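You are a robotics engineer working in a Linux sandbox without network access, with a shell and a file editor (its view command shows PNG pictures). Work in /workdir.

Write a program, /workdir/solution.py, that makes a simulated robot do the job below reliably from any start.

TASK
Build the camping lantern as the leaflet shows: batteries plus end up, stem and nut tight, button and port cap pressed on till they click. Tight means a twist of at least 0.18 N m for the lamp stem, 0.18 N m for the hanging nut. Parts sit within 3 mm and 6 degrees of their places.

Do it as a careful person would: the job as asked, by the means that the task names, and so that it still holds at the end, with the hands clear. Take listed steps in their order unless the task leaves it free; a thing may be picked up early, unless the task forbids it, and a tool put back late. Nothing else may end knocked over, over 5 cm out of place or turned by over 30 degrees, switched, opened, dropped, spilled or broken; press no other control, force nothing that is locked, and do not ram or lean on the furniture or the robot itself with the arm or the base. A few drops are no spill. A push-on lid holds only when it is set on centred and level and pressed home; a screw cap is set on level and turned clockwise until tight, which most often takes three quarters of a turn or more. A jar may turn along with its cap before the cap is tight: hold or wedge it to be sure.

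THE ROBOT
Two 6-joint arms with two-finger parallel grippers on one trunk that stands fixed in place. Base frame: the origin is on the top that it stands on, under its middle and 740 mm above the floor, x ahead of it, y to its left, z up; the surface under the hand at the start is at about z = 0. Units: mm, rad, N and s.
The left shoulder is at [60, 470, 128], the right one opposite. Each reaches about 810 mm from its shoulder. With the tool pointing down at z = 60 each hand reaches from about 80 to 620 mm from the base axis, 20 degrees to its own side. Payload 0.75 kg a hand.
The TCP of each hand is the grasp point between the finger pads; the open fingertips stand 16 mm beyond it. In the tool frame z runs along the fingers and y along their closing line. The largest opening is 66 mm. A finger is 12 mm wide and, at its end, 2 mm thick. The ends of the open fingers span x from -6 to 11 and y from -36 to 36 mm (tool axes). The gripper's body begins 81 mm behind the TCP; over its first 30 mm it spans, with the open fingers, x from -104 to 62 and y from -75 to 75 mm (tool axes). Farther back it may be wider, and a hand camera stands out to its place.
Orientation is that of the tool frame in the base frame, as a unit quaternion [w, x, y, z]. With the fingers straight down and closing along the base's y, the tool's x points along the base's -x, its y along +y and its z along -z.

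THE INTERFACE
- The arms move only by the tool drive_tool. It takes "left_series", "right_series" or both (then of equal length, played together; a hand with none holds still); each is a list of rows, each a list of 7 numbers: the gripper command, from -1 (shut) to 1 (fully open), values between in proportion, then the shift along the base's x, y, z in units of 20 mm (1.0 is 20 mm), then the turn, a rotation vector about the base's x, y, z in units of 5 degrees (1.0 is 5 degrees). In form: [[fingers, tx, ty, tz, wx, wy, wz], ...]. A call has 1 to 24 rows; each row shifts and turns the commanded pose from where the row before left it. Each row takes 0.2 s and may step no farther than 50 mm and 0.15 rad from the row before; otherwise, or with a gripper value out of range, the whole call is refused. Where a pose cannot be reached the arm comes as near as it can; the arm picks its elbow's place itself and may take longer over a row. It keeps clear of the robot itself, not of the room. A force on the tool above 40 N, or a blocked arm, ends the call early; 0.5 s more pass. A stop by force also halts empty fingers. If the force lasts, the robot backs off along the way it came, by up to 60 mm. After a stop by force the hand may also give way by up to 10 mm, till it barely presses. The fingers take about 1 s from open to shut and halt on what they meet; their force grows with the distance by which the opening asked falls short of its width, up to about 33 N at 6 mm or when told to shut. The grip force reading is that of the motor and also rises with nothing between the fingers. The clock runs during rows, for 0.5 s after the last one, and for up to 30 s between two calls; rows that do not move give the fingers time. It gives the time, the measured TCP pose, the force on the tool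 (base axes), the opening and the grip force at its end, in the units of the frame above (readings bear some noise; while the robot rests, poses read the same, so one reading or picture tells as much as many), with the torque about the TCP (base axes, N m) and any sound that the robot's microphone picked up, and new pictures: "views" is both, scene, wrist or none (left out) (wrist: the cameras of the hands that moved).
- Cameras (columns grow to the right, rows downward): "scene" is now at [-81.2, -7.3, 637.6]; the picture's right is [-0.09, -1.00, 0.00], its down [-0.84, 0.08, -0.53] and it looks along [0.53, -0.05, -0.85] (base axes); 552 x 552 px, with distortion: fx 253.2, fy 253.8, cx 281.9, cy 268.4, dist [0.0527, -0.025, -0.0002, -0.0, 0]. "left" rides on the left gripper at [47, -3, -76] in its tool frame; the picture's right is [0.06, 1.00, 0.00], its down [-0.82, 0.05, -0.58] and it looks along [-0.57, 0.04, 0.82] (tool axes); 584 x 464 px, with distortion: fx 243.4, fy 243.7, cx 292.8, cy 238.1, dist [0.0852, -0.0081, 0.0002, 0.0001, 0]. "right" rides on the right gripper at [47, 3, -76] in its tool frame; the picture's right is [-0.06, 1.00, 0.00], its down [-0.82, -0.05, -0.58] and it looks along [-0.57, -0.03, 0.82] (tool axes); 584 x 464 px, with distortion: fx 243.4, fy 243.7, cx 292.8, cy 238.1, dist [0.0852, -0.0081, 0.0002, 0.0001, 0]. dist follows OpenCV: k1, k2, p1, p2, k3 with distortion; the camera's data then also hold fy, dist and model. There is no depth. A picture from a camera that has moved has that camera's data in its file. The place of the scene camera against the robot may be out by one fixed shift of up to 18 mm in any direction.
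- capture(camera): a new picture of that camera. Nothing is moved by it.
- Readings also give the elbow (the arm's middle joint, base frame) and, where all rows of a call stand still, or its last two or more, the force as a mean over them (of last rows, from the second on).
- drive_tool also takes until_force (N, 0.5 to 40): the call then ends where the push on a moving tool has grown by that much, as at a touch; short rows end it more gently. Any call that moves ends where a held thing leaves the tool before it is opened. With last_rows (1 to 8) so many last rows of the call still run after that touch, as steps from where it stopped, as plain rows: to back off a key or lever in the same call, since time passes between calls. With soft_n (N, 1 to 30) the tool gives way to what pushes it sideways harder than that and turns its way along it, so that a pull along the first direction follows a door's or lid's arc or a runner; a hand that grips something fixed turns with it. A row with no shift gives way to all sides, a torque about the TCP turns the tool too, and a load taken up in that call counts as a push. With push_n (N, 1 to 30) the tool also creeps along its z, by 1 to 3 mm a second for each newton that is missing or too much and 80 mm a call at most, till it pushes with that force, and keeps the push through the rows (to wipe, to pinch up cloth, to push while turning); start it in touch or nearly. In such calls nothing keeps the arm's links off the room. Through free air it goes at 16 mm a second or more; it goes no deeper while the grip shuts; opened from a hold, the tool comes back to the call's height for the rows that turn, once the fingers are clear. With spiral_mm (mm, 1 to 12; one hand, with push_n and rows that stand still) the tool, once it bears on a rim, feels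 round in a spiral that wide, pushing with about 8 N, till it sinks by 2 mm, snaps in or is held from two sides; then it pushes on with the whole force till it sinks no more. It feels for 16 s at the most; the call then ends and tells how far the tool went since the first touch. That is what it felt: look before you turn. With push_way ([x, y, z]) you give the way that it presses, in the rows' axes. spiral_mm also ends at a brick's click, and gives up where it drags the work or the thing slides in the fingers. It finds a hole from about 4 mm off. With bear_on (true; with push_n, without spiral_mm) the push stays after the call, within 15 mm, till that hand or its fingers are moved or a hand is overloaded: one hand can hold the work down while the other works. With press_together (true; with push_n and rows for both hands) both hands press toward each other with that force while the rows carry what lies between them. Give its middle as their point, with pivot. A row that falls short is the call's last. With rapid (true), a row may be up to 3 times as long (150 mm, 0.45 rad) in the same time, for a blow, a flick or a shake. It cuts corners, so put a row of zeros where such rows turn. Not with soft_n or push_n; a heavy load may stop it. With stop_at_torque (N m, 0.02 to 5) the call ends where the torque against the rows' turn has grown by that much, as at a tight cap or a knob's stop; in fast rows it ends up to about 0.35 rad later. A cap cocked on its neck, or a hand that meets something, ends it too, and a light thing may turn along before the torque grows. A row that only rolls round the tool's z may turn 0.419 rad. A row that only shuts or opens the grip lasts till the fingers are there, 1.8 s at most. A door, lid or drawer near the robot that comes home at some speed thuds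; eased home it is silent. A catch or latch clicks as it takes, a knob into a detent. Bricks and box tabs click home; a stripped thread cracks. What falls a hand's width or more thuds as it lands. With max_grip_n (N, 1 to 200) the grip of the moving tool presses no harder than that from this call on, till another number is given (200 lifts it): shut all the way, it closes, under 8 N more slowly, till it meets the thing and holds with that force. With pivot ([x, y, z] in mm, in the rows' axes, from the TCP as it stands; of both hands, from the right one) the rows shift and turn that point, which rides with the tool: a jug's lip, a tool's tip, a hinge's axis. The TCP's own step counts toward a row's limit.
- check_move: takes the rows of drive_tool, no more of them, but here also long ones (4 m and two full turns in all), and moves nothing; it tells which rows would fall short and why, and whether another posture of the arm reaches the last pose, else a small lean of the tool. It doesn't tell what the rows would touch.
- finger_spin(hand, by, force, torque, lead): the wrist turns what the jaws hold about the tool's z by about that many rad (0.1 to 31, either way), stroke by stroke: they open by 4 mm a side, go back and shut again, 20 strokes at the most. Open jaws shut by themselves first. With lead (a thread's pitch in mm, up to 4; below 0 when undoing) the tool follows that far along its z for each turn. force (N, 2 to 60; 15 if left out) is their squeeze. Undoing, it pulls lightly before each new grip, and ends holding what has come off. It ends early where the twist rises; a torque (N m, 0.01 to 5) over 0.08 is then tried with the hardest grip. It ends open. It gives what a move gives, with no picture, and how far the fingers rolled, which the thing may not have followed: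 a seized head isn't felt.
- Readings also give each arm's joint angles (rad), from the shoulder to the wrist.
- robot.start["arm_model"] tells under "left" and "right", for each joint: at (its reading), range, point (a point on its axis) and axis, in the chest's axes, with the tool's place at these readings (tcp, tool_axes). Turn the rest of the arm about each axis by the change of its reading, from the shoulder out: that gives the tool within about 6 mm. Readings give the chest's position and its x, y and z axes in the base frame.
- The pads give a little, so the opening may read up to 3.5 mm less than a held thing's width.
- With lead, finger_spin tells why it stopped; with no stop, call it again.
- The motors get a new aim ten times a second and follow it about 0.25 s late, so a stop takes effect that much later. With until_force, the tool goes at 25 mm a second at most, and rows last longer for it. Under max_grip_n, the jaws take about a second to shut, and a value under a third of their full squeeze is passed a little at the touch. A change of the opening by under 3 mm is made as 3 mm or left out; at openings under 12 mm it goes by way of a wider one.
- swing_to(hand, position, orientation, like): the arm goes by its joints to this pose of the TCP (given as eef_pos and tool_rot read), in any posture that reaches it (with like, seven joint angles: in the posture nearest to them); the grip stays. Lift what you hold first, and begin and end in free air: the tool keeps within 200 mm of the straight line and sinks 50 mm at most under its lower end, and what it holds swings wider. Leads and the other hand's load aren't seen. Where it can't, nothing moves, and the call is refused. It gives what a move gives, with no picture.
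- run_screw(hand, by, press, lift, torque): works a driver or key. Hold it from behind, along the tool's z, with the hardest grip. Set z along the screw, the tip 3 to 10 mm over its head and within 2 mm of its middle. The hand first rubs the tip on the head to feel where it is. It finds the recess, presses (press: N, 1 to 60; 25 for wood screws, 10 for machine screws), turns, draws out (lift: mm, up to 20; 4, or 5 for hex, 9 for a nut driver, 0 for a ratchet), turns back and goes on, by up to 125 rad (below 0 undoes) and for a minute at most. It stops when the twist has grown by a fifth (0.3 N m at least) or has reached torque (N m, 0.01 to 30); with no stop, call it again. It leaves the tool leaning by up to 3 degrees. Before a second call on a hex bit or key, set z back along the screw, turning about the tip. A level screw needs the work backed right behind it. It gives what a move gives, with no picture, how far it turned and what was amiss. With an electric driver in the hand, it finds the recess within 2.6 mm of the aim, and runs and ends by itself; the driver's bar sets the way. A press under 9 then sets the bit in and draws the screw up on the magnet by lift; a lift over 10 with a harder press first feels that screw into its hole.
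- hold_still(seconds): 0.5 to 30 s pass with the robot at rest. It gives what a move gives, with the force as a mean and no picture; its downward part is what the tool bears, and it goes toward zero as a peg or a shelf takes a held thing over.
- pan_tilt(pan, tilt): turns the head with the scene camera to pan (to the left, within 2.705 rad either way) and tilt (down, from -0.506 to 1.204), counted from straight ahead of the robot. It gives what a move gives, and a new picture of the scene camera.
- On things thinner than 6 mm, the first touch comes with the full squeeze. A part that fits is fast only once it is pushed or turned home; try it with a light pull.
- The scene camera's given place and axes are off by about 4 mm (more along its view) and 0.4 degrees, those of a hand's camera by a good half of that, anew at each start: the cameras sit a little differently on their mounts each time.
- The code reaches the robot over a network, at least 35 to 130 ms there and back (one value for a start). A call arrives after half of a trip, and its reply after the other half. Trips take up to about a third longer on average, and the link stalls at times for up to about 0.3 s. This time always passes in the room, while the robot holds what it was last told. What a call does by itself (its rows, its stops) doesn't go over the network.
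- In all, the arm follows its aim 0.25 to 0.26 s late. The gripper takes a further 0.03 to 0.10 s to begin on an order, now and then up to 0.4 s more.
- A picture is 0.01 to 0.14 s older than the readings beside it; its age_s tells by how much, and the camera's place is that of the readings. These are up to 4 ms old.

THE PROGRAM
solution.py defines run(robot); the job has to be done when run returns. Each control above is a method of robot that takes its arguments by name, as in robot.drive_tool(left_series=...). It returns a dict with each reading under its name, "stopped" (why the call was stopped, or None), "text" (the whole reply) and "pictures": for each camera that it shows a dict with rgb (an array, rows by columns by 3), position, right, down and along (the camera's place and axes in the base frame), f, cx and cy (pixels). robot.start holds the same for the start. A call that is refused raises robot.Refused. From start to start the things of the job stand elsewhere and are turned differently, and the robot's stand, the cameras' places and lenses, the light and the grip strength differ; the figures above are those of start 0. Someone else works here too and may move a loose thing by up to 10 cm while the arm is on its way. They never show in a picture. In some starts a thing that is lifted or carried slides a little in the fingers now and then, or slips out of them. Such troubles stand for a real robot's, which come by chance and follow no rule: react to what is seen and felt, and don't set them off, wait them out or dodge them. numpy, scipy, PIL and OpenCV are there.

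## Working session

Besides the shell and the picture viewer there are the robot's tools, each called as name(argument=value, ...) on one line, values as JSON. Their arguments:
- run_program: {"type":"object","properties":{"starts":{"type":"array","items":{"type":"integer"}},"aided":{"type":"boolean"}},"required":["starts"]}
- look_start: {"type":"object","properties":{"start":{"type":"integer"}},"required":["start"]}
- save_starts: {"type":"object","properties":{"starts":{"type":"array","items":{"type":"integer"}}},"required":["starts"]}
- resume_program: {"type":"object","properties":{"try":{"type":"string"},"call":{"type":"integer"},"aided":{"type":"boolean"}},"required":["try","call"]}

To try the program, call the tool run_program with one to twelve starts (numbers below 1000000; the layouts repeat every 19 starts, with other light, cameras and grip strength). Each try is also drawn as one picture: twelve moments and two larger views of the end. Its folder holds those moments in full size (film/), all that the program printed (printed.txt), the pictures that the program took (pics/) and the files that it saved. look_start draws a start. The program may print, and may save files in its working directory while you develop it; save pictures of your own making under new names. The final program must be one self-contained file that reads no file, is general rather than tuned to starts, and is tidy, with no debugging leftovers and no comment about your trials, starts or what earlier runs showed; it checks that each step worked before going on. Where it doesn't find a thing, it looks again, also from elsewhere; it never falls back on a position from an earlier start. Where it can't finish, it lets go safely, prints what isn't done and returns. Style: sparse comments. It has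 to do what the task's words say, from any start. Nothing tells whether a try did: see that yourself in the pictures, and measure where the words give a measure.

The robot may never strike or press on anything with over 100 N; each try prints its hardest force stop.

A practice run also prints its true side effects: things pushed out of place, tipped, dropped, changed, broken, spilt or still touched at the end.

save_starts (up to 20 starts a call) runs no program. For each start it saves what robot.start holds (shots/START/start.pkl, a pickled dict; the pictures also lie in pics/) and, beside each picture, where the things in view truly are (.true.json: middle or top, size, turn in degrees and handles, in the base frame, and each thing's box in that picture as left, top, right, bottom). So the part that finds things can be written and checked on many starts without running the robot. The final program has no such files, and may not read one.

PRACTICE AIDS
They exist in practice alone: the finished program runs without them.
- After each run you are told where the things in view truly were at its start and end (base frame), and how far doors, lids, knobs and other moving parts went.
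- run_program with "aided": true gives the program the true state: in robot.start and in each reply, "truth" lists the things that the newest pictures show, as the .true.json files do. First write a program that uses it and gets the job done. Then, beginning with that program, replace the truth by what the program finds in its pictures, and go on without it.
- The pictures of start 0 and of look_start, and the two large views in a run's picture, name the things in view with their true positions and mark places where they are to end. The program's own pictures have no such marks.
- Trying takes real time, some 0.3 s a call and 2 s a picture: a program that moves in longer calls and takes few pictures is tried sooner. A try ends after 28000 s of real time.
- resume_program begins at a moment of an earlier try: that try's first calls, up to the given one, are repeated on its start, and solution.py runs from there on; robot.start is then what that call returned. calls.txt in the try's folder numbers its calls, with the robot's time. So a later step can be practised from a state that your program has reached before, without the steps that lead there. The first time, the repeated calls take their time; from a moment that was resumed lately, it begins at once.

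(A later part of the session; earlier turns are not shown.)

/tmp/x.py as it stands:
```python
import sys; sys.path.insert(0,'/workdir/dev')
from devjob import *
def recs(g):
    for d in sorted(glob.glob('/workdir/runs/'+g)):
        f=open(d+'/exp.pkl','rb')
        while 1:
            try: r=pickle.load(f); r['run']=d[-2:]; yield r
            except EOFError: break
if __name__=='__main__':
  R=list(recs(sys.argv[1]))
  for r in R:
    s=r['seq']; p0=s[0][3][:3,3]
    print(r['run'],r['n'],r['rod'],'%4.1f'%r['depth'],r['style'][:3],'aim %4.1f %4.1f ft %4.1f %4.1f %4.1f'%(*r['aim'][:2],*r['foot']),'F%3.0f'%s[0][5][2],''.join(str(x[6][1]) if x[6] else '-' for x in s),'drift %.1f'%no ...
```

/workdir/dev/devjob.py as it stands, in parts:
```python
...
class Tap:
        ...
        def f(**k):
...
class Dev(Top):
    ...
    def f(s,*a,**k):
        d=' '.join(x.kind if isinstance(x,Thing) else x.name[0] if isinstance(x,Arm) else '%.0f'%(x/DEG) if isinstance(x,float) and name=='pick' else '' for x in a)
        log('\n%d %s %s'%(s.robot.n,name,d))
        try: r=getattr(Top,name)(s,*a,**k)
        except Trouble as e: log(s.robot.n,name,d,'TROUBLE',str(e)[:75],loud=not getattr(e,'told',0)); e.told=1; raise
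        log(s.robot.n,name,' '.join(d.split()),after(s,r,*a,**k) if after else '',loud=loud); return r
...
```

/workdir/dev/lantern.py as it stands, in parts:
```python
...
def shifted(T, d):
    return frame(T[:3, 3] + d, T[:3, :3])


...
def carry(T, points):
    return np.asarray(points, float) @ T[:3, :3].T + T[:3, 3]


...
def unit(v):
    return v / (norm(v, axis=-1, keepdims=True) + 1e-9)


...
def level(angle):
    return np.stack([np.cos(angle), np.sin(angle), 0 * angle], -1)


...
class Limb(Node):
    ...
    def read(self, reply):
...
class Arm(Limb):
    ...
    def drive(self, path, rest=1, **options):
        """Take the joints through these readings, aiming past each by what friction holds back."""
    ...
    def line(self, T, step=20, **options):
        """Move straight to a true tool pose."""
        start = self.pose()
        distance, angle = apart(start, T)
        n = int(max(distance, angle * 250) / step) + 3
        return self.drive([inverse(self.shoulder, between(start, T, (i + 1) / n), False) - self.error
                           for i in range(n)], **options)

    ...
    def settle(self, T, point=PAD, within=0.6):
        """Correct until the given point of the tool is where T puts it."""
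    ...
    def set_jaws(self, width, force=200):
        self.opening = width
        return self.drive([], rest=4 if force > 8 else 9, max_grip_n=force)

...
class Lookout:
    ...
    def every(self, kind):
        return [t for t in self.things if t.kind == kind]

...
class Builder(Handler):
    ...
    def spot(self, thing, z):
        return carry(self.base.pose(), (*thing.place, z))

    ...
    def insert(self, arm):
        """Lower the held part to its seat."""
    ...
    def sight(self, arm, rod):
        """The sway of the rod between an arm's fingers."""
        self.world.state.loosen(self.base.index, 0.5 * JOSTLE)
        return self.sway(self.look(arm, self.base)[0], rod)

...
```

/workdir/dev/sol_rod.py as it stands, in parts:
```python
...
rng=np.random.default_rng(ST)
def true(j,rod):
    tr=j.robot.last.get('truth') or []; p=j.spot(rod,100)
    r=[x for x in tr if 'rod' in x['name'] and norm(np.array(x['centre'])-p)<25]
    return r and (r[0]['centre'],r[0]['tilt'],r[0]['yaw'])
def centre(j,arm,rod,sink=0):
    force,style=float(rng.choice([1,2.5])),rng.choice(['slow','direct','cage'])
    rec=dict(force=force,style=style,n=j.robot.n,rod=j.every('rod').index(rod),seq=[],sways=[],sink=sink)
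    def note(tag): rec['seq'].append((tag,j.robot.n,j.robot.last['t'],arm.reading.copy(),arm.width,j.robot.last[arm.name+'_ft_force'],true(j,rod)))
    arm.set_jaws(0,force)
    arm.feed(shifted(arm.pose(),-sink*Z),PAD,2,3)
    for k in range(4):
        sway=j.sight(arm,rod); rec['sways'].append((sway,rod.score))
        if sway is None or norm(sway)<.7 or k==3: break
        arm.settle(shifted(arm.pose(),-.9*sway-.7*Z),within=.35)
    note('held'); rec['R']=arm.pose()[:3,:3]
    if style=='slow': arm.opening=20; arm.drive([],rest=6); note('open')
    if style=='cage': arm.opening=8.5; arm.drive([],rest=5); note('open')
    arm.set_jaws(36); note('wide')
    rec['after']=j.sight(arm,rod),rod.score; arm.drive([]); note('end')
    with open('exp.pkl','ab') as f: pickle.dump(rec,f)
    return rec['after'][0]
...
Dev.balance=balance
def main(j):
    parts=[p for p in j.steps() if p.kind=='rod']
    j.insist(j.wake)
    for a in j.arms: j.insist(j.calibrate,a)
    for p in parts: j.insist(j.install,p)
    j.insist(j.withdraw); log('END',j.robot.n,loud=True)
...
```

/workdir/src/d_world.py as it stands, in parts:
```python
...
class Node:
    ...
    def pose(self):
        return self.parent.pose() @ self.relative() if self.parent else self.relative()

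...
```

```bash
cd /workdir/dev; grep -h sways ../runs/043*/log.txt | sed 's/array//g;s/  */ /g'; cat > /tmp/x7.py <<'E'
import sys; sys.path.insert(0,'/tmp')
from x import *
from collections import defaultdict
R=list(recs(sys.argv[1]))
def tab(f):
    d=defaultdict(list)
    for r in R: d[f(r)].append(r['seq'][-1][6][1]==0)
    print({str(k):'%d/%d'%(sum(v),len(v)) for k,v in sorted(d.items())})
tab(lambda r:r['style']); tab(lambda r:r['force']); tab(lambda r:r['seq'][0][6][1]); tab(lambda r:r['seq'][0][6][0][2]); tab(lambda r:r['run']); tab(lambda r:r['sink']); tab(lambda r:len(r['sways']))
for r in R:
    s=r['seq']; y=r['R'][:,1]; A=np.array([np.cross(Z,y),y]); f=lambda v:'None' if v is None else '%.1f,%.1f'%tuple(A@v)
    if s[-1][6][1] or len(sys.argv)>2: print(r['run'],r['n'],r['rod'],r['force'],r['style'][:3],*[f(v) for v,_ in r['sways']],'sc%.1f'%r['sways'][-1][1],''.join(str(x[6][1]) for x in s),'z',s[0][6][0][2]-100,'w',s[0][4],'dr',f(s[1][3][:3,3]-s[0][3][:3,3]),'->',f(r['after'][0]))
E
python /tmp/x7.py '043*'
```

```text
sways (([ 0.4, -0.4]), 1.88) (([0.8, 0.4]), 1.84) (([-0.4, 0.8]), 1.58) (([-0.4, -0.4]), 1.55)
sways (([0.8, 0. ]), 1.86) (([0. , 0.8]), 1.92) (([0.4, 0. ]), 1.82) (([0., 0.]), 1.75)
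sways (([ 0. , -0.4]), 1.71) (([ 0.8, -0.4]), 1.89) (([-0.4, -0.4]), 1.87) (([ 0.8, -0.8]), 1.77)
sways (([0., 0.]), 1.69) (([0.4, 0. ]), 1.84) (([ 0.4, -0.8]), 1.56) (([-0.8, -0.8]), 1.64)
sways (([ 1.2, -0.8]), 1.89) (([ 0.8, -0.8]), 1.88) (([-0.4, 4. ]), 1.65) (([ 0. , -0.8]), 1.65)
sways (([ 0.8, -0.4]), 1.9) (([ 0.8, -0.4]), 1.94) (([ 0.4, -0.8]), 1.64) (([ 0. , -0.8]), 1.39)
sways (([ 0.4, -0.4]), 1.86) (([2., 0.]), 1.81) (([0.8, 0. ]), 1.64) (([ 0.8, -0.8]), 1.64)
{'cage': '18/48', 'direct': '21/45', 'slow': '15/41'}
{'1.0': '20/51', '2.5': '34/83'}
{'0': '43/90', '1': '11/41', '3': '0/3'}
{'100.0': '52/129', '101.0': '2/4', '102.0': '0/1'}
{'41': '11/17', '50': '9/21', '51': '10/21', '58': '9/23', '59': '6/30', '74': '9/22'}
{'0': '44/110', '4.5': '10/24'}
{'1': '4/11', '2': '26/68', '3': '13/29', '4': '11/26'}
41 157 0 2.5 cag -1.0,0.5 0.0,0.0 sc1.5 0022 z 0.0 w 5.5 dr 0.7,0.4 -> -1.8,4.9
41 220 0 1.0 dir -0.1,0.4 sc1.6 022 z 0.0 w 5.5 dr -0.2,0.2 -> -2.7,-4.4
41 416 2 1.0 cag 1.0,-0.5 -0.5,-1.0 -0.1,0.4 sc1.5 0122 z 0.0 w 5.5 dr 0.0,-0.1 -> -3.5,-3.4
41 438 2 2.5 cag -3.4,-2.5 -0.8,-0.3 -0.1,0.4 sc1.4 0222 z 0.0 w 5.5 dr 0.5,-0.0 -> 5.7,-1.8
41 521 3 2.5 slo 0.4,-1.1 1.0,0.8 0.1,-0.4 sc1.5 0333 z 0.0 w 5.5 dr -0.0,-0.2 -> -6.9,-4.5
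41 602 3 2.5 cag 1.0,2.0 -0.9,0.1 0.2,0.5 sc1.5 0122 z 0.0 w 5.5 dr -0.3,-0.6 -> 0.7,-5.7
50 83 0 2.5 cag 6.6,-0.4 -0.4,-0.1 sc1.4 0033 z 0.0 w 5.6 dr -0.3,-1.0 -> 2.4,-7.2
50 103 0 2.5 slo 1.7,-5.4 -1.0,0.5 0.4,-1.1 0.0,0.0 sc1.6 1333 z 0.0 w 5.6 dr -0.4,0.5 -> 4.4,-6.9
50 203 1 2.5 slo -2.1,-0.6 -0.2,0.3 sc1.6 0333 z 1.0 w 5.6 dr 0.0,0.0 -> 4.2,-6.3
50 223 1 1.0 cag 4.5,-6.6 -0.3,-0.2 sc1.5 0033 z 0.0 w 5.6 dr -0.1,0.0 -> 4.7,-5.0
50 239 1 2.5 dir 4.2,-4.9 -0.2,0.3 sc1.4 033 z 0.0 w 5.6 dr 0.1,-0.6 -> -3.7,-6.3
50 305 2 2.5 dir 0.6,-1.5 -0.1,0.4 sc1.7 022 z 0.0 w 5.9 dr 0.4,0.2 -> -5.9,0.7
50 350 2 2.5 slo -0.1,1.3 -0.2,0.4 sc1.6 0333 z 0.0 w 5.2 dr 0.0,-0.5 -> 0.2,9.1
50 363 2 1.0 cag -6.1,9.6 -4.6,0.7 8.9,-1.5 -0.2,-0.5 sc1.8 1133 z 0.0 w 5.6 dr 0.0,0.7 -> -7.3,5.2
50 389 2 1.0 cag -9.5,5.1 -6.2,0.4 7.7,-0.7 -0.2,-0.5 sc1.7 1022 z 0.0 w 5.6 dr 1.0,-0.4 -> 0.4,6.2
50 411 2 2.5 slo -8.3,5.2 8.6,0.1 0.0,0.0 sc1.7 0222 z 0.0 w 5.6 dr -0.5,0.2 -> 1.0,-4.4
50 436 2 1.0 dir -11.0,-1.6 8.5,-1.6 -0.4,-0.2 sc1.7 033 z 0.0 w 5.6 dr -1.3,0.1 -> 8.3,0.9
50 453 2 2.5 cag 8.0,1.6 -0.5,0.2 sc1.6 0333 z 0.0 w 5.6 dr -0.9,-0.6 -> 6.7,-1.5
51 195 0 1.0 slo -0.4,-1.1 0.4,0.2 sc1.6 0333 z 0.0 w 5.8 dr 0.0,1.0 -> 4.8,6.9
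51 306 1 2.5 cag -1.7,-1.2 -0.5,0.2 sc1.5 0222 z 2.0 w 5.6 dr 1.7,-0.1 -> 4.7,-2.7
51 323 1 1.0 slo 4.0,-3.9 0.5,-0.2 sc1.7 0333 z 0.0 w 5.6 dr 0.6,0.5 -> -8.2,-0.3
51 338 1 2.5 slo -7.9,-1.9 0.2,0.5 sc1.5 0233 z 0.0 w 5.6 dr 0.2,1.2 -> -0.1,-8.4
51 472 2 1.0 dir 2.3,-0.3 1.4,-0.2 -0.7,0.6 0.4,0.2 sc1.6 011 z 0.0 w 5.6 dr 1.2,-0.2 -> 4.7,0.3
51 508 2 1.0 dir 3.2,2.7 1.3,0.1 0.0,0.0 sc1.7 033 z 0.0 w 5.8 dr -0.1,0.0 -> -3.3,-6.3
51 555 2 1.0 cag 0.4,2.0 0.3,-0.7 0.6,0.7 0.0,0.0 sc1.6 1133 z 0.0 w 5.6 dr -0.1,-0.3 -> -2.9,-6.2
51 580 2 1.0 cag -3.3,-5.4 0.2,-0.4 sc1.5 1333 z 0.0 w 5.6 dr 0.0,0.0 -> -6.5,-2.1
51 670 3 2.5 slo -0.0,-0.9 -0.4,-0.2 sc1.6 0222 z 0.0 w 5.6 dr 0.0,0.0 -> -3.1,-2.7
51 681 3 2.5 slo -3.2,-3.6 -0.5,0.2 sc1.6 0222 z 0.0 w 5.6 dr 0.6,0.1 -> 1.8,-3.1
51 694 3 1.0 cag 1.8,-4.9 0.4,0.2 sc1.7 0333 z 0.0 w 5.8 dr -0.0,-0.2 -> 6.8,0.4
58 63 0 2.5 slo -5.2,0.5 -0.1,0.4 sc1.6 1333 z 0.0 w 5.5 dr 0.0,0.0 -> 1.6,8.4
58 79 0 2.5 cag 1.5,7.2 -0.5,0.3 sc1.6 0233 z 0.0 w 5.5 dr -0.1,0.2 -> 0.3,-7.5
58 96 0 2.5 dir 0.4,-5.3 -0.4,-0.1 sc1.5 122 z 0.0 w 5.5 dr 0.4,0.0 -> -4.0,0.8
58 109 0 2.5 cag -3.7,0.9 -0.2,0.8 -0.1,0.4 sc1.6 1333 z 0.0 w 5.5 dr -0.6,-0.1 -> -5.6,-3.5
58 130 0 2.5 dir -5.4,-3.0 -0.9,0.1 0.3,0.5 sc1.6 133 z 0.0 w 5.5 dr 0.4,0.0 -> 8.2,4.7
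58 156 0 2.5 slo 6.4,3.7 0.8,0.2 -0.6,-0.6 -0.1,0.4 sc1.6 1333 z 0.0 w 5.5 dr -0.7,0.2 -> -6.8,-0.9
58 191 0 2.5 dir -6.8,-0.9 -0.5,-1.0 0.0,0.0 sc1.5 033 z 0.0 w 5.8 dr 0.7,-0.1 -> -7.1,-1.4
58 274 1 2.5 cag -0.4,-0.1 sc1.6 0222 z 0.0 w 5.5 dr -0.1,0.6 -> -5.5,1.6
58 288 1 1.0 slo -7.8,1.0 0.4,0.1 sc1.6 0333 z 0.0 w 5.5 dr -0.1,0.6 -> -7.9,2.6
58 382 2 1.0 cag -0.3,1.1 -0.1,0.4 sc1.6 0233 z 0.0 w 5.8 dr 0.5,0.0 -> -4.7,-3.9
58 413 2 2.5 dir 0.1,-0.4 sc1.3 033 z 0.0 w 5.8 dr 0.2,-0.4 -> 0.3,-7.9
58 421 2 1.0 cag -0.3,-7.6 0.5,-0.3 sc1.4 0333 z 0.0 w 5.5 dr -0.1,-0.5 -> 6.0,-3.3
58 435 2 2.5 dir None sc1.2 333 z 0.0 w 5.5 dr 0.0,-0.4 -> 7.2,-3.3
58 521 3 1.0 cag 4.0,-5.1 0.4,0.1 sc1.5 0333 z 0.0 w 5.5 dr -0.6,-0.2 -> 8.7,0.1
59 119 0 2.5 dir -0.7,0.6 0.0,0.0 sc1.5 133 z 0.0 w 5.5 dr 0.0,0.0 -> -3.4,-5.6
59 150 0 2.5 slo 1.0,0.8 -0.9,0.1 1.3,0.1 -0.2,-0.5 sc1.5 1222 z 0.0 w 5.5 dr 0.8,0.1 -> 2.1,-4.3
59 174 0 2.5 slo 1.8,-3.6 0.6,0.7 0.1,-0.4 sc1.6 1222 z 0.0 w 5.8 dr 1.0,0.3 -> 0.6,-2.8
59 198 0 1.0 dir 0.3,-2.9 0.0,0.0 sc1.4 122 z 0.0 w 5.5 dr 0.2,1.2 -> -1.3,-2.2
59 249 1 1.0 cag -0.4,-0.1 sc1.3 1333 z 0.0 w 5.5 dr 0.4,0.1 -> -5.9,-1.5
59 262 1 2.5 dir -7.9,0.3 0.0,0.0 sc1.5 122 z 0.0 w 5.5 dr -0.5,0.0 -> -2.0,-2.5
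59 277 1 2.5 cag -1.9,-5.0 0.1,0.9 -0.1,0.4 sc1.6 0133 z 0.0 w 5.5 dr -0.3,-0.0 -> 0.5,-6.7
59 296 1 2.5 slo 0.1,-6.8 0.6,0.7 0.0,0.0 sc1.6 0333 z 0.0 w 5.5 dr 0.1,0.1 -> 1.2,-6.4
59 322 1 1.0 dir 1.0,-6.9 -0.2,-0.5 sc1.4 122 z 0.0 w 5.8 dr 0.1,0.1 -> 4.1,-4.0
59 337 1 1.0 cag 3.6,-3.7 0.3,-0.7 -0.4,1.1 -0.2,-0.5 sc1.5 1222 z 0.0 w 5.8 dr 0.2,0.4 -> 5.7,-2.5
59 417 2 2.5 cag -1.6,0.2 -0.4,0.4 sc1.5 0033 z 0.0 w 5.5 dr 0.8,-0.0 -> -4.4,7.6
59 435 2 2.5 cag -5.0,5.5 -0.5,0.8 0.5,-0.8 0.4,-0.4 sc1.5 0233 z 0.0 w 5.5 dr 0.2,-0.4 -> -8.8,-0.6
59 468 2 2.5 slo -1.3,1.1 0.4,0.0 sc1.5 1333 z 0.0 w 5.5 dr 0.5,-0.2 -> 6.0,-3.8
59 480 2 2.5 slo 5.0,-5.1 0.0,0.0 sc1.6 1222 z 0.0 w 5.8 dr -0.2,0.1 -> 2.6,5.5
59 493 2 2.5 slo 2.6,6.3 0.8,-0.3 0.4,0.0 sc1.6 1333 z 0.0 w 5.5 dr -0.0,0.4 -> 8.0,0.4
59 518 2 1.0 dir 6.9,-0.8 1.7,-1.0 -0.1,0.8 -0.3,-0.8 sc1.5 133 z 0.0 w 5.5 dr -0.2,-0.3 -> 7.0,2.0
59 546 2 2.5 cag 6.7,1.6 0.0,0.0 sc1.4 1333 z 0.0 w 5.5 dr 0.9,-0.4 -> 6.0,0.3
59 561 2 2.5 cag 5.6,0.2 -0.3,-0.8 -0.1,0.8 0.0,-0.4 sc1.6 1222 z 0.0 w 5.5 dr 0.1,0.2 -> 4.2,-1.5
59 589 2 1.0 dir 4.2,-1.1 -0.4,-0.4 sc1.6 022 z 0.0 w 5.5 dr 0.8,-0.0 -> 3.1,0.8
59 645 3 1.0 slo -0.1,1.2 -0.4,-0.4 sc1.5 1333 z 0.0 w 5.5 dr 0.1,0.3 -> -7.5,-1.2
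59 666 3 2.5 dir -4.2,-6.1 0.8,0.5 -0.4,0.4 sc1.4 033 z 0.0 w 5.8 dr 0.0,0.0 -> -1.2,7.9
59 693 3 1.0 slo -0.9,8.8 0.4,0.4 sc1.5 0333 z 0.0 w 5.5 dr -0.1,-0.5 -> -7.2,4.1
59 755 2 2.5 slo 3.7,0.5 -0.4,1.1 0.7,0.3 0.0,0.0 sc1.6 1444 z 0.0 w 5.5 dr 0.4,-0.2 -> 6.4,-5.7
59 807 2 1.0 dir -2.8,-0.6 0.0,0.0 sc1.6 133 z 0.0 w 5.5 dr 0.1,-0.2 -> 8.0,2.6
74 172 0 1.0 dir 1.9,0.6 0.3,-0.8 -0.6,0.6 0.5,-0.2 sc1.4 011 z 0.0 w 5.6 dr 0.6,-0.9 -> -1.2,-2.5
74 221 0 1.0 cag 0.5,3.5 0.4,0.1 sc1.6 0222 z 0.0 w 5.8 dr 0.0,-0.1 -> -4.0,0.7
74 238 0 2.5 slo -5.2,1.6 -0.1,0.4 sc1.5 0222 z 0.0 w 5.4 dr 0.8,-0.6 -> 3.3,6.6
74 251 0 2.5 slo 3.0,6.1 0.0,0.0 sc1.4 0233 z 0.0 w 5.8 dr -0.1,0.3 -> 0.8,9.1
74 355 1 1.0 dir -0.5,-2.3 0.0,0.0 sc1.5 022 z 0.0 w 5.8 dr -0.1,0.1 -> 0.4,6.1
74 381 1 2.5 slo -0.6,4.0 -0.1,0.4 sc1.5 0333 z 0.0 w 5.4 dr 0.0,0.0 -> 3.6,6.4
74 394 1 2.5 cag 3.2,6.3 0.0,0.0 sc1.5 0033 z 0.0 w 5.6 dr 0.0,0.0 -> -3.4,6.9
74 408 1 2.5 cag -3.6,5.1 0.3,-0.8 0.1,0.9 0.5,-0.2 sc1.6 1333 z 0.0 w 5.4 dr 2.4,-0.1 -> 7.3,-2.5
74 499 2 2.5 dir -1.5,-0.9 0.4,0.0 sc1.5 133 z 0.0 w 5.4 dr -1.0,0.8 -> 5.7,4.1
74 522 2 1.0 dir None sc0.7 333 z 0.0 w 0.0 dr -0.2,0.4 -> -7.2,5.0
74 530 2 1.0 slo -6.8,4.6 -0.5,0.8 -0.8,-0.5 0.0,-0.4 sc1.3 1333 z 1.0 w 5.6 dr -0.0,1.2 -> 6.0,-4.7
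74 629 3 2.5 dir 0.3,-3.6 0.1,-0.8 0.0,0.0 sc1.3 033 z 0.0 w 5.6 dr 0.3,-0.1 -> 8.3,-3.4
74 645 3 2.5 cag None sc1.2 3333 z 0.0 w 5.9 dr 0.3,0.5 -> 5.6,-5.2
```

```bash
cd /workdir/dev; cat > /tmp/x8.py <<'E'
import sys; sys.path.insert(0,'/tmp')
from x import *
R=list(recs(sys.argv[1]))
for r in R:
    s=r['seq']; y=r['R'][:,1]; A=np.array([np.cross(Z,y),y]); f=lambda v:'None' if v is None else '%.1f,%.1f'%tuple(A@v)
    if not s[-1][6][1]: print(r['run'],r['n'],r['rod'],r['force'],r['style'][:3],*[f(v) for v,_ in r['sways']],''.join(str(x[6][1]) for x in s),'dr',f(s[1][3][:3,3]-s[0][3][:3,3]),'->',f(r['after'][0]),'yaw',s[0][6][2],s[-1][6][2])
print([ (int(r['seq'][0][6][2]),int(r['seq'][-1][6][2]-r['seq'][0][6][2])) for r in R if r['seq'][-1][6][1]])
E
python /tmp/x8.py '043*'
```

```text
41 181 0 1.0 cag -1.8,4.9 -0.3,0.8 0.6,-0.6 -1.6,-0.2 0000 dr 0.1,-0.7 -> 0.0,0.0 yaw -145.0 -145.0
41 228 0 1.0 dir 0.4,-7.1 -0.8,-0.3 0.3,-0.8 -0.2,-0.5 000 dr -0.4,0.3 -> 0.0,0.0 yaw -144.0 -144.0
41 296 1 1.0 dir 2.4,0.4 -0.6,0.6 0.3,-0.8 -0.6,-0.6 000 dr 0.4,0.3 -> 0.0,0.0 yaw -145.0 -145.0
41 321 1 2.5 slo None 0000 dr 0.4,0.5 -> 0.4,0.1 yaw -145.0 -145.0
41 329 1 2.5 dir -0.1,-2.2 0.3,1.4 -0.2,-0.5 000 dr 1.2,-1.0 -> 0.2,0.5 yaw -145.0 -144.0
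41 348 1 2.5 dir -0.9,1.4 0.9,-0.1 -3.0,-1.1 1.7,2.3 100 dr 0.1,-0.1 -> -1.0,0.5 yaw -144.0 -144.0
41 454 2 1.0 dir 6.2,-2.1 -0.3,0.8 0.0,0.0 000 dr -0.6,-0.1 -> -0.8,-0.3 yaw -145.0 -145.0
41 472 2 1.0 slo -2.0,1.0 0.2,0.5 0000 dr 0.0,0.0 -> 0.4,0.1 yaw -146.0 -146.0
41 557 3 2.5 cag -6.9,-3.2 -0.2,-0.5 0000 dr 0.3,0.3 -> 1.0,-0.5 yaw -113.0 -113.0
41 570 3 2.5 cag 0.9,-2.7 -1.0,-0.8 0.4,1.4 0.1,-0.4 0000 dr 0.9,-0.2 -> 0.3,-0.8 yaw -117.0 -117.0
41 631 3 2.5 slo 0.5,-2.8 0.6,-0.6 -0.1,0.4 0000 dr -0.1,-0.3 -> 0.4,-1.1 yaw -118.0 -118.0
50 130 0 1.0 dir 4.1,-6.1 -1.1,-0.4 0.7,0.3 0.4,0.1 100 dr -0.1,0.2 -> -0.2,1.6 yaw -144.0 -144.0
50 153 0 1.0 slo -0.2,1.6 -0.4,-0.1 1000 dr 0.0,-0.1 -> 0.3,1.4 yaw -144.0 -144.0
50 254 1 2.5 slo -4.0,-6.0 -0.6,0.1 1000 dr 1.2,0.0 -> 1.0,0.7 yaw -126.0 -126.0
50 321 2 2.5 cag -7.9,0.3 1.2,-0.8 0.1,0.9 -0.6,-0.7 0000 dr 0.6,-0.6 -> -0.7,0.6 yaw -143.0 -143.0
50 468 2 2.5 dir 6.6,-1.1 -0.7,0.6 -0.5,0.2 000 dr -0.5,-0.5 -> -1.0,0.4 yaw -143.0 -143.0
50 528 3 2.5 dir -3.0,0.1 0.3,-0.7 0.1,-0.4 000 dr 0.4,-0.0 -> -0.1,0.4 yaw -145.0 -145.0
50 556 3 2.5 cag -0.6,3.6 0.0,0.0 0000 dr -0.6,-0.3 -> 0.0,0.0 yaw -145.0 -145.0
50 569 3 1.0 dir -0.1,0.4 000 dr -0.1,-0.1 -> 0.0,0.0 yaw -145.0 -145.0
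50 574 3 2.5 slo -0.1,0.4 0000 dr -0.1,-0.1 -> -0.1,0.4 yaw -145.0 -145.0
51 149 0 1.0 cag 2.0,0.5 -0.2,0.4 0000 dr 0.1,0.1 -> -0.2,0.4 yaw -142.0 -142.0
51 165 0 2.5 cag -0.4,-1.1 0.4,0.2 0000 dr -0.0,0.3 -> -0.4,-0.2 yaw -142.0 -142.0
51 180 0 1.0 dir -0.5,-1.9 -0.2,0.4 000 dr 0.4,-0.1 -> 0.0,0.0 yaw -141.0 -141.0
51 209 0 2.5 cag 4.9,5.7 -0.2,-1.4 0.0,0.9 -0.0,-0.9 0000 dr 0.0,1.7 -> -0.4,-0.2 yaw -141.0 -141.0
51 279 1 2.5 dir 0.9,0.9 -0.2,-0.5 000 dr 0.0,-0.1 -> 0.3,-0.7 yaw -141.0 -141.0
51 356 1 1.0 slo -0.4,-7.7 -0.4,-0.2 0000 dr 0.6,-0.3 -> 0.0,0.0 yaw -140.0 -140.0
51 523 2 2.5 cag -3.5,-5.9 0.7,-0.6 -0.2,0.4 0000 dr 0.1,-1.3 -> 1.0,1.7 yaw -140.0 -140.0
51 596 2 2.5 slo -6.9,-2.2 0.0,0.0 0000 dr -0.2,0.5 -> 0.4,0.2 yaw -138.0 -138.0
51 652 3 2.5 cag -0.7,0.6 0.5,-0.2 0000 dr 0.4,-0.7 -> 0.0,0.9 yaw -111.0 -111.0
51 714 3 1.0 dir 7.0,0.1 -0.4,-0.2 000 dr -0.0,-0.4 -> -1.1,0.4 yaw -111.0 -111.0
58 218 0 2.5 cag -6.1,-1.9 -0.4,-0.1 1000 dr -0.4,-0.2 -> 1.5,0.5 yaw -145.0 -146.0
58 304 1 1.0 cag -7.3,3.2 0.1,-0.4 0000 dr -0.0,0.5 -> 0.4,0.1 yaw -150.0 -150.0
58 317 1 2.5 dir 0.3,-2.4 -0.1,0.4 000 dr 0.0,0.3 -> -0.4,-0.1 yaw -149.0 -149.0
58 368 2 2.5 dir -2.2,-1.1 0.0,0.0 000 dr 0.0,0.3 -> 0.3,0.5 yaw -148.0 -148.0
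58 393 2 2.5 dir -4.1,-5.8 -0.5,-1.0 -0.3,1.1 -0.2,-0.9 000 dr 0.2,0.6 -> 0.1,-0.4 yaw -148.0 -148.0
58 441 2 2.5 cag 7.4,-2.4 0.2,-0.8 -0.4,-0.1 0000 dr -0.0,0.4 -> -1.1,0.9 yaw -147.0 -148.0
58 502 3 2.5 cag 2.0,-1.1 0.4,0.1 0000 dr -0.0,0.5 -> -0.4,-0.1 yaw -119.0 -119.0
58 538 3 2.5 slo 8.0,-1.8 -1.0,0.5 -0.1,0.4 0000 dr -0.9,0.0 -> -0.4,-0.1 yaw -119.0 -118.0
58 556 3 2.5 cag 0.7,3.1 0.1,-0.4 0000 dr -0.6,-0.1 -> -0.3,-0.5 yaw -118.0 -118.0
59 136 0 1.0 slo -4.2,-2.4 -0.4,-0.1 1000 dr 0.5,0.1 -> 1.1,1.7 yaw -144.0 -144.0
59 365 1 2.5 cag 5.4,-3.1 -0.4,-0.1 1100 dr 0.1,0.4 -> -0.4,1.1 yaw -145.0 -145.0
59 457 2 2.5 dir -9.2,-0.6 -0.4,-0.4 000 dr 0.5,-0.0 -> -0.1,0.8 yaw -159.0 -159.0
59 706 3 2.5 slo -6.8,3.7 -2.8,0.1 1.3,-0.7 -0.0,0.4 0000 dr 0.1,-0.6 -> 0.4,0.4 yaw -130.0 -130.0
59 781 2 2.5 dir 5.5,-4.3 -0.6,-0.7 -0.2,-0.5 100 dr 0.4,0.0 -> -1.4,0.3 yaw -144.0 -144.0
59 823 2 2.5 dir 7.4,1.9 -0.4,-0.1 100 dr -0.3,0.3 -> -1.8,0.2 yaw -144.0 -144.0
74 149 0 1.0 cag 0.6,-0.6 -0.6,-0.6 0.4,0.1 0000 dr 0.5,1.3 -> 0.6,1.9 yaw -148.0 -148.0
74 202 0 2.5 dir -1.0,-2.0 -1.3,-0.0 0.3,0.5 000 dr -0.1,0.2 -> 0.5,1.0 yaw -150.0 -150.0
74 267 0 2.5 cag -4.2,7.5 1.4,-0.4 1.4,-0.4 0.1,-0.4 1100 dr -1.6,-0.1 -> 0.9,1.1 yaw -149.0 -149.0
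74 330 1 1.0 slo -1.2,-1.3 -0.9,0.1 -0.1,0.4 0000 dr 0.0,0.0 -> -0.3,0.8 yaw -146.0 -147.0
74 368 1 1.0 slo 0.6,7.9 -0.2,-0.5 0000 dr 0.0,-0.1 -> -0.1,0.4 yaw -146.0 -146.0
74 436 1 1.0 dir 6.8,-2.3 -0.6,-0.6 0.4,0.1 000 dr -0.0,0.4 -> -1.0,0.5 yaw -146.0 -146.0
74 559 2 1.0 slo 5.5,-3.5 0.0,-0.4 1000 dr 0.7,-0.3 -> -0.8,0.3 yaw -160.0 -160.0
74 615 3 2.5 slo -0.4,-0.0 0000 dr 0.6,0.2 -> -0.8,-0.1 yaw -134.0 -134.0
74 652 3 1.0 dir 8.1,-1.3 -0.0,0.4 000 dr 0.2,0.5 -> -0.1,0.8 yaw -131.0 -131.0
[(-145, 0), (-145, 0), (-146, 0), (-146, 1), (-116, -1), (-118, 0), (-143, 0), (-144, 0), (-128, 0), (-128, 0), (-127, 0), (-143, 0), (-143, 0), (-143, 1), (-142, 0), (-144, 0), (-143, 0), (-144, 0), (-141, 0), (-141, 0), (-141, 0), (-140, 0), (-140, 0), (-140, 0), (-140, 0), (-138, 0), (-111, 0), (-110, 0), (-111, 0), (-147, 0), (-146, 0), (-147, 0), (-148, 0), (-147, 0), (-146, 0), (-147, 0), (-148, 1), (-148, 0), (-148, 0), (-148, 0), (-148, 0), (-148, 0), (-120, 0), (-146, 0), (-144, 0), (-144, 0), (-144, 0), (-143, 0), (-144, 0), (-143, 0), (-143, 0), (-143, 0), (-143, -1), (-160, 1), (-159, 0), (-159, 0), (-160, 0), (-158, 0), (-158, 0), (-158, 0), (-158, 0), (-159, 0), (-129, 0), (-130, 0), (-130, 0), (-151, 0), (-144, -1), (-148, 0), (-148, 0), (-147, 1), (-148, 0), (-146, 0), (-146, 0), (-144, 0), (-145, 0), (-162, 0), (-161, 0), (-162, 0), (-132, 0), (-134, 0)]
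```

```bash
cd /workdir; python - <<'E'
s=open('dev/sol_rod.py').read()
i=s.index('def centre'); k=s.index('def main')
s=s[:i]+'''def cycle(j,arm,rod,D):
    force,u=float(rng.choice([2,8])),float(rng.choice([-1,0,1,2,3]))
    rec=dict(force=force,style=u,n=j.robot.n,rod=j.every('rod').index(rod),seq=[],sways=[(D,0)],sink=0)
    def note(tag): rec['seq'].append((tag,j.robot.n,j.robot.last['t'],arm.reading.copy(),arm.width,j.robot.last[arm.name+'_ft_force'],true(j,rod)))
    arm.settle(shifted(arm.pose(),j.spot(rod,168)+.9*D-carry(arm.pose(),PAD)),within=1)
    arm.set_jaws(0,force)
    T=shifted(arm.pose(),-.9*D)
    if norm(D)<3: D=7*level(rng.uniform(0,7)); rec['sink']=1; rec['sways']=[(D,0)]; arm.line(shifted(T,D-.5*Z),step=3)
    goal=-u*unit(D)
    arm.settle(shifted(T,.9*(goal+1.5*unit(D))-Z),within=1)
    for k in range(3):
        sway=j.sight(arm,rod); rec['sways'].append((sway,rod.score))
        if sway is None or norm(sway-goal)<.8 or k==2: break
        arm.settle(shifted(arm.pose(),.9*(goal-sway)-.7*Z),within=.35)
    note('held'); rec['R']=arm.pose()[:3,:3]
    arm.set_jaws(36); note('wide')
    arm.drive([],rest=15); note('end')
    rec['after']=j.sight(arm,rod),rod.score
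    with open('exp.pkl','ab') as f: pickle.dump(rec,f)
    return rec['after'][0]
def balance(j,arm,rod):
    sway=j.sight(arm,rod)
    for k in range(13):
        if sway is None: break
        sway=cycle(j,arm,rod,sway)
Dev.balance=balance
'''+s[k:].replace("=='rod']","=='rod'][:2]")
open('dev/sol_rod2.py','w').write(s); open('solution.py','w').write(s)
E
```

```text
(no output)
```

run_program(starts=[58,50,59,41], aided=true)

```text
start 58: the program ran to its end; ended at 1013 s after 625 calls; force stops 0; side effects: none; picture: runs/044_start58/film.png
truly, at the start (base frame, mm): lantern base middle [188.0, -11.0, 50.0], turned -43.0 degrees; large battery middle [328.0, -215.0, 25.0], turned -156.0 degrees; guard rod middle [320.0, 348.0, 88.0], turned -80.0 degrees; large battery middle [122.0, 197.0, 25.0], turned 13.0 degrees; guard rod middle [362.0, 356.0, 88.0], turned -80.0 degrees; large battery middle [290.0, 272.0, 25.0], turned -177.0 degrees; guard rod middle [405.0, 364.0, 88.0], turned -80.0 degrees; large battery middle [348.0, 287.0, 25.0], turned -30.0 degrees; guard rod middle [447.0, 372.0, 88.0], turned -80.0 degrees; battery cover middle [393.0, 185.0, 23.0], turned -19.0 degrees; diffuser tube middle [106.0, 257.0, 37.0], turned 58.0 degrees; globe seal middle [443.0, -160.0, 4.0], turned 2.0 degrees; lantern globe middle [572.0, -185.0, 50.0], turned -9.0 degrees; reflector disc middle [372.0, -8.0, 12.0], turned -151.0 degrees; lantern hood middle [597.0, -352.0, 20.0], turned 158.0 degrees; lamp stem middle [502.0, 382.0, 76.0], turned -80.0 degrees
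truly, at the end (base frame, mm): lantern base middle [188.0, -11.0, 50.0], turned -43.0 degrees; large battery middle [328.0, -215.0, 25.0], turned -156.0 degrees; guard rod middle [320.0, 348.0, 88.0], turned -80.0 degrees; large battery middle [122.0, 197.0, 25.0], turned 13.0 degrees; guard rod middle [362.0, 356.0, 88.0], turned -80.0 degrees; large battery middle [290.0, 272.0, 25.0], turned -177.0 degrees; guard rod middle [200.0, 56.0, 100.0], turned -147.0 degrees; large battery middle [348.0, 287.0, 25.0], turned -30.0 degrees; guard rod middle [260.0, 6.0, 100.0], turned -162.0 degrees; battery cover middle [393.0, 185.0, 23.0], turned -19.0 degrees; diffuser tube middle [106.0, 257.0, 37.0], turned 58.0 degrees; globe seal middle [443.0, -160.0, 4.0], turned 2.0 degrees; lantern globe middle [572.0, -185.0, 50.0], turned -9.0 degrees; reflector disc middle [372.0, -8.0, 12.0], turned -151.0 degrees; lantern hood middle [597.0, -352.0, 20.0], turned 158.0 degrees; lamp stem middle [502.0, 382.0, 76.0], turned -80.0 degrees
39 pick l rod 2 10 TROUBLE the rod slipped in the fingers
END 625
MARK 625

start 50: the program ran to its end; ended at 977 s after 619 calls; force stops 0; side effects: none; picture: runs/044_start50/film.png
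truly, at the start (base frame, mm): lantern base middle [304.0, 72.0, 50.0], turned -94.0 degrees; large battery middle [300.0, 296.0, 25.0], turned 168.0 degrees; guard rod middle [262.0, 421.0, 88.0], turned -94.0 degrees; large battery middle [362.0, 504.0, 25.0], turned 140.0 degrees; guard rod middle [305.0, 418.0, 88.0], turned -94.0 degrees; large battery middle [213.0, 551.0, 25.0], turned 15.0 degrees; guard rod middle [348.0, 415.0, 88.0], turned -94.0 degrees; large battery middle [142.0, 216.0, 25.0], turned -42.0 degrees; guard rod middle [391.0, 412.0, 88.0], turned -94.0 degrees; battery cover middle [417.0, 246.0, 23.0], turned -95.0 degrees; diffuser tube middle [425.0, 339.0, 37.0], turned 37.0 degrees; globe seal middle [104.0, -50.0, 4.0], turned 115.0 degrees; lantern globe middle [435.0, -148.0, 50.0], turned -84.0 degrees; reflector disc middle [300.0, -85.0, 12.0], turned -177.0 degrees; lantern hood middle [360.0, -291.0, 20.0], turned 105.0 degrees; lamp stem middle [447.0, 409.0, 76.0], turned -94.0 degrees
truly, at the end (base frame, mm): lantern base middle [229.0, 45.0, 50.0], turned -104.0 degrees; large battery middle [300.0, 296.0, 25.0], turned 168.0 degrees; guard rod middle [262.0, 421.0, 88.0], turned -94.0 degrees; large battery middle [362.0, 504.0, 25.0], turned 140.0 degrees; guard rod middle [305.0, 418.0, 88.0], turned -94.0 degrees; large battery middle [213.0, 551.0, 25.0], turned 15.0 degrees; guard rod middle [292.0, 67.0, 100.0], turned -162.0 degrees; large battery middle [142.0, 216.0, 25.0], turned -42.0 degrees; guard rod middle [274.0, -7.0, 100.0], turned -164.0 degrees; battery cover middle [417.0, 246.0, 23.0], turned -95.0 degrees; diffuser tube middle [425.0, 339.0, 37.0], turned 37.0 degrees; globe seal middle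 [104.0, -50.0, 4.0], turned 115.0 degrees; lantern globe middle [435.0, -148.0, 50.0], turned -84.0 degrees; reflector disc middle [300.0, -85.0, 12.0], turned -177.0 degrees; lantern hood middle [360.0, -291.0, 20.0], turned 105.0 degrees; lamp stem middle [446.0, 409.0, 76.0], turned -94.0 degrees
50 move base [244.  37.  -0.]
END 619
MARK 619

start 59: the program ran to its end; ended at 1074 s after 674 calls; force stops 0; side effects: none; picture: runs/044_start59/film.png
truly, at the start (base frame, mm): lantern base middle [276.0, -69.0, 50.0], turned -94.0 degrees; large battery middle [162.0, 103.0, 25.0], turned 166.0 degrees; guard rod middle [298.0, 291.0, 88.0], turned -94.0 degrees; large battery middle [349.0, 379.0, 25.0], turned -118.0 degrees; guard rod middle [340.0, 288.0, 88.0], turned -94.0 degrees; large battery middle [58.0, 258.0, 25.0], turned 100.0 degrees; guard rod middle [383.0, 285.0, 88.0], turned -94.0 degrees; large battery middle [160.0, 36.0, 25.0], turned -27.0 degrees; guard rod middle [426.0, 283.0, 88.0], turned -94.0 degrees; battery cover middle [360.0, 136.0, 23.0], turned -94.0 degrees; diffuser tube middle [181.0, 322.0, 37.0], turned -18.0 degrees; globe seal middle [109.0, -204.0, 4.0], turned 130.0 degrees; lantern globe middle [380.0, -292.0, 50.0], turned -81.0 degrees; reflector disc middle [223.0, -376.0, 12.0], turned -85.0 degrees; lantern hood middle [379.0, -485.0, 20.0], turned 121.0 degrees; lamp stem middle [482.0, 279.0, 76.0], turned -94.0 degrees
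truly, at the end (base frame, mm): lantern base middle [178.0, -20.0, 50.0], turned -88.0 degrees; large battery middle [162.0, 103.0, 25.0], turned 166.0 degrees; guard rod middle [297.0, 291.0, 88.0], turned -94.0 degrees; large battery middle [349.0, 379.0, 25.0], turned -118.0 degrees; guard rod middle [340.0, 288.0, 88.0], turned -94.0 degrees; large battery middle [58.0, 258.0, 25.0], turned 100.0 degrees; guard rod middle [231.0, 21.0, 100.0], turned -147.0 degrees; large battery middle [132.0, 160.0, 25.0], turned -27.0 degrees; guard rod middle [239.0, -56.0, 100.0], turned -145.0 degrees; battery cover middle [360.0, 136.0, 23.0], turned -94.0 degrees; diffuser tube middle [181.0, 322.0, 37.0], turned -18.0 degrees; globe seal middle [109.0, -204.0, 4.0], turned 130.0 degrees; lantern globe middle [380.0, -292.0, 50.0], turned -81.0 degrees; reflector disc middle [223.0, -376.0, 12.0], turned -85.0 degrees; lantern hood middle [379.0, -485.0, 20.0], turned 121.0 degrees; lamp stem middle [482.0, 279.0, 76.0], turned -94.0 degrees
60 move battery [130. 160.   0.]
87 move base [195. -19.  -0.]
END 674
MARK 674

start 41: the program ran to its end; ended at 1145 s after 749 calls; force stops 0; side effects: none; picture: runs/044_start41/film.png
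truly, at the start (base frame, mm): lantern base middle [371.0, -70.0, 50.0], turned -94.0 degrees; large battery middle [205.0, -56.0, 25.0], turned -61.0 degrees; guard rod middle [250.0, 272.0, 88.0], turned -93.0 degrees; large battery middle [197.0, 127.0, 25.0], turned -175.0 degrees; guard rod middle [293.0, 270.0, 88.0], turned -93.0 degrees; large battery middle [261.0, 25.0, 25.0], turned -173.0 degrees; guard rod middle [335.0, 268.0, 88.0], turned -93.0 degrees; large battery middle [505.0, -87.0, 25.0], turned 36.0 degrees; guard rod middle [378.0, 266.0, 88.0], turned -93.0 degrees; battery cover middle [387.0, 123.0, 23.0], turned -80.0 degrees; diffuser tube middle [486.0, 77.0, 37.0], turned -136.0 degrees; globe seal middle [222.0, -167.0, 4.0], turned -97.0 degrees; lantern globe middle [403.0, -266.0, 50.0], turned 154.0 degrees; reflector disc middle [192.0, -359.0, 12.0], turned 95.0 degrees; lantern hood middle [492.0, -513.0, 20.0], turned 85.0 degrees; lamp stem middle [434.0, 263.0, 76.0], turned -93.0 degrees
truly, at the end (base frame, mm): lantern base middle [187.0, 15.0, 50.0], turned -82.0 degrees; large battery middle [127.0, -184.0, 25.0], turned -60.0 degrees; guard rod middle [250.0, 272.0, 88.0], turned -93.0 degrees; large battery middle [197.0, 127.0, 25.0], turned -175.0 degrees; guard rod middle [293.0, 270.0, 88.0], turned -93.0 degrees; large battery middle [290.0, 173.0, 25.0], turned -174.0 degrees; guard rod middle [239.0, 61.0, 100.0], turned -139.0 degrees; large battery middle [505.0, -87.0, 25.0], turned 36.0 degrees; guard rod middle [250.0, -15.0, 100.0], turned -143.0 degrees; battery cover middle [387.0, 123.0, 23.0], turned -80.0 degrees; diffuser tube middle [486.0, 77.0, 37.0], turned -136.0 degrees; globe seal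 middle [222.0, -167.0, 4.0], turned -97.0 degrees; lantern globe middle [403.0, -266.0, 50.0], turned 154.0 degrees; reflector disc middle [192.0, -359.0, 12.0], turned 95.0 degrees; lantern hood middle [492.0, -513.0, 20.0], turned 85.0 degrees; lamp stem middle [434.0, 263.0, 76.0], turned -93.0 degrees
58 move battery [ 128. -181.    0.]
90 move battery [291. 180.   0.]
114 move base [207.  24.  -0.]
END 749
MARK 749
```

```bash
cd /workdir/dev; python /tmp/x7.py '044*' | tail -80; python /tmp/x8.py '044*' | tail -60
```

```text
{'-1.0': '9/23', '0.0': '12/22', '1.0': '10/22', '2.0': '7/16', '3.0': '5/21'}
{'2.0': '11/37', '8.0': '32/67'}
{'0': '20/43', '1': '23/57', '2': '0/4'}
{'100.0': '39/98', '101.0': '4/5', '102.0': '0/1'}
{'41': '11/26', '50': '9/26', '58': '15/26', '59': '8/26'}
{'0': '24/59', '1': '19/45'}
{'2': '6/11', '3': '25/65', '4': '12/28'}Traceback (most recent call last):
  File "/tmp/x7.py", line 12, in <module>
    if s[-1][6][1] or len(sys.argv)>2: print(r['run'],r['n'],r['rod'],r['force'],r['style'][:3],*[f(v) for v,_ in r['sways']],'sc%.1f'%r['sways'][-1][1],''.join(str(x[6][1]) for x in s),'z',s[0][6][0][2]-100,'w',s[0][4],'dr',f(s[1][3][:3,3]-s[0][3][:3,3]),'->',f(r['after'][0]))
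                                                                                 ~~~~~~~~~~^^^^
TypeError: 'float' object is not subscriptable
Traceback (most recent call last):
  File "/tmp/x8.py", line 6, in <module>
    if not s[-1][6][1]: print(r['run'],r['n'],r['rod'],r['force'],r['style'][:3],*[f(v) for v,_ in r['sways']],''.join(str(x[6][1]) for x in s),'dr',f(s[1][3][:3,3]-s[0][3][:3,3]),'->',f(r['after'][0]),'yaw',s[0][6][2],s[-1][6][2])
                                                                  ~~~~~~~~~~^^^^
TypeError: 'float' object is not subscriptable
```

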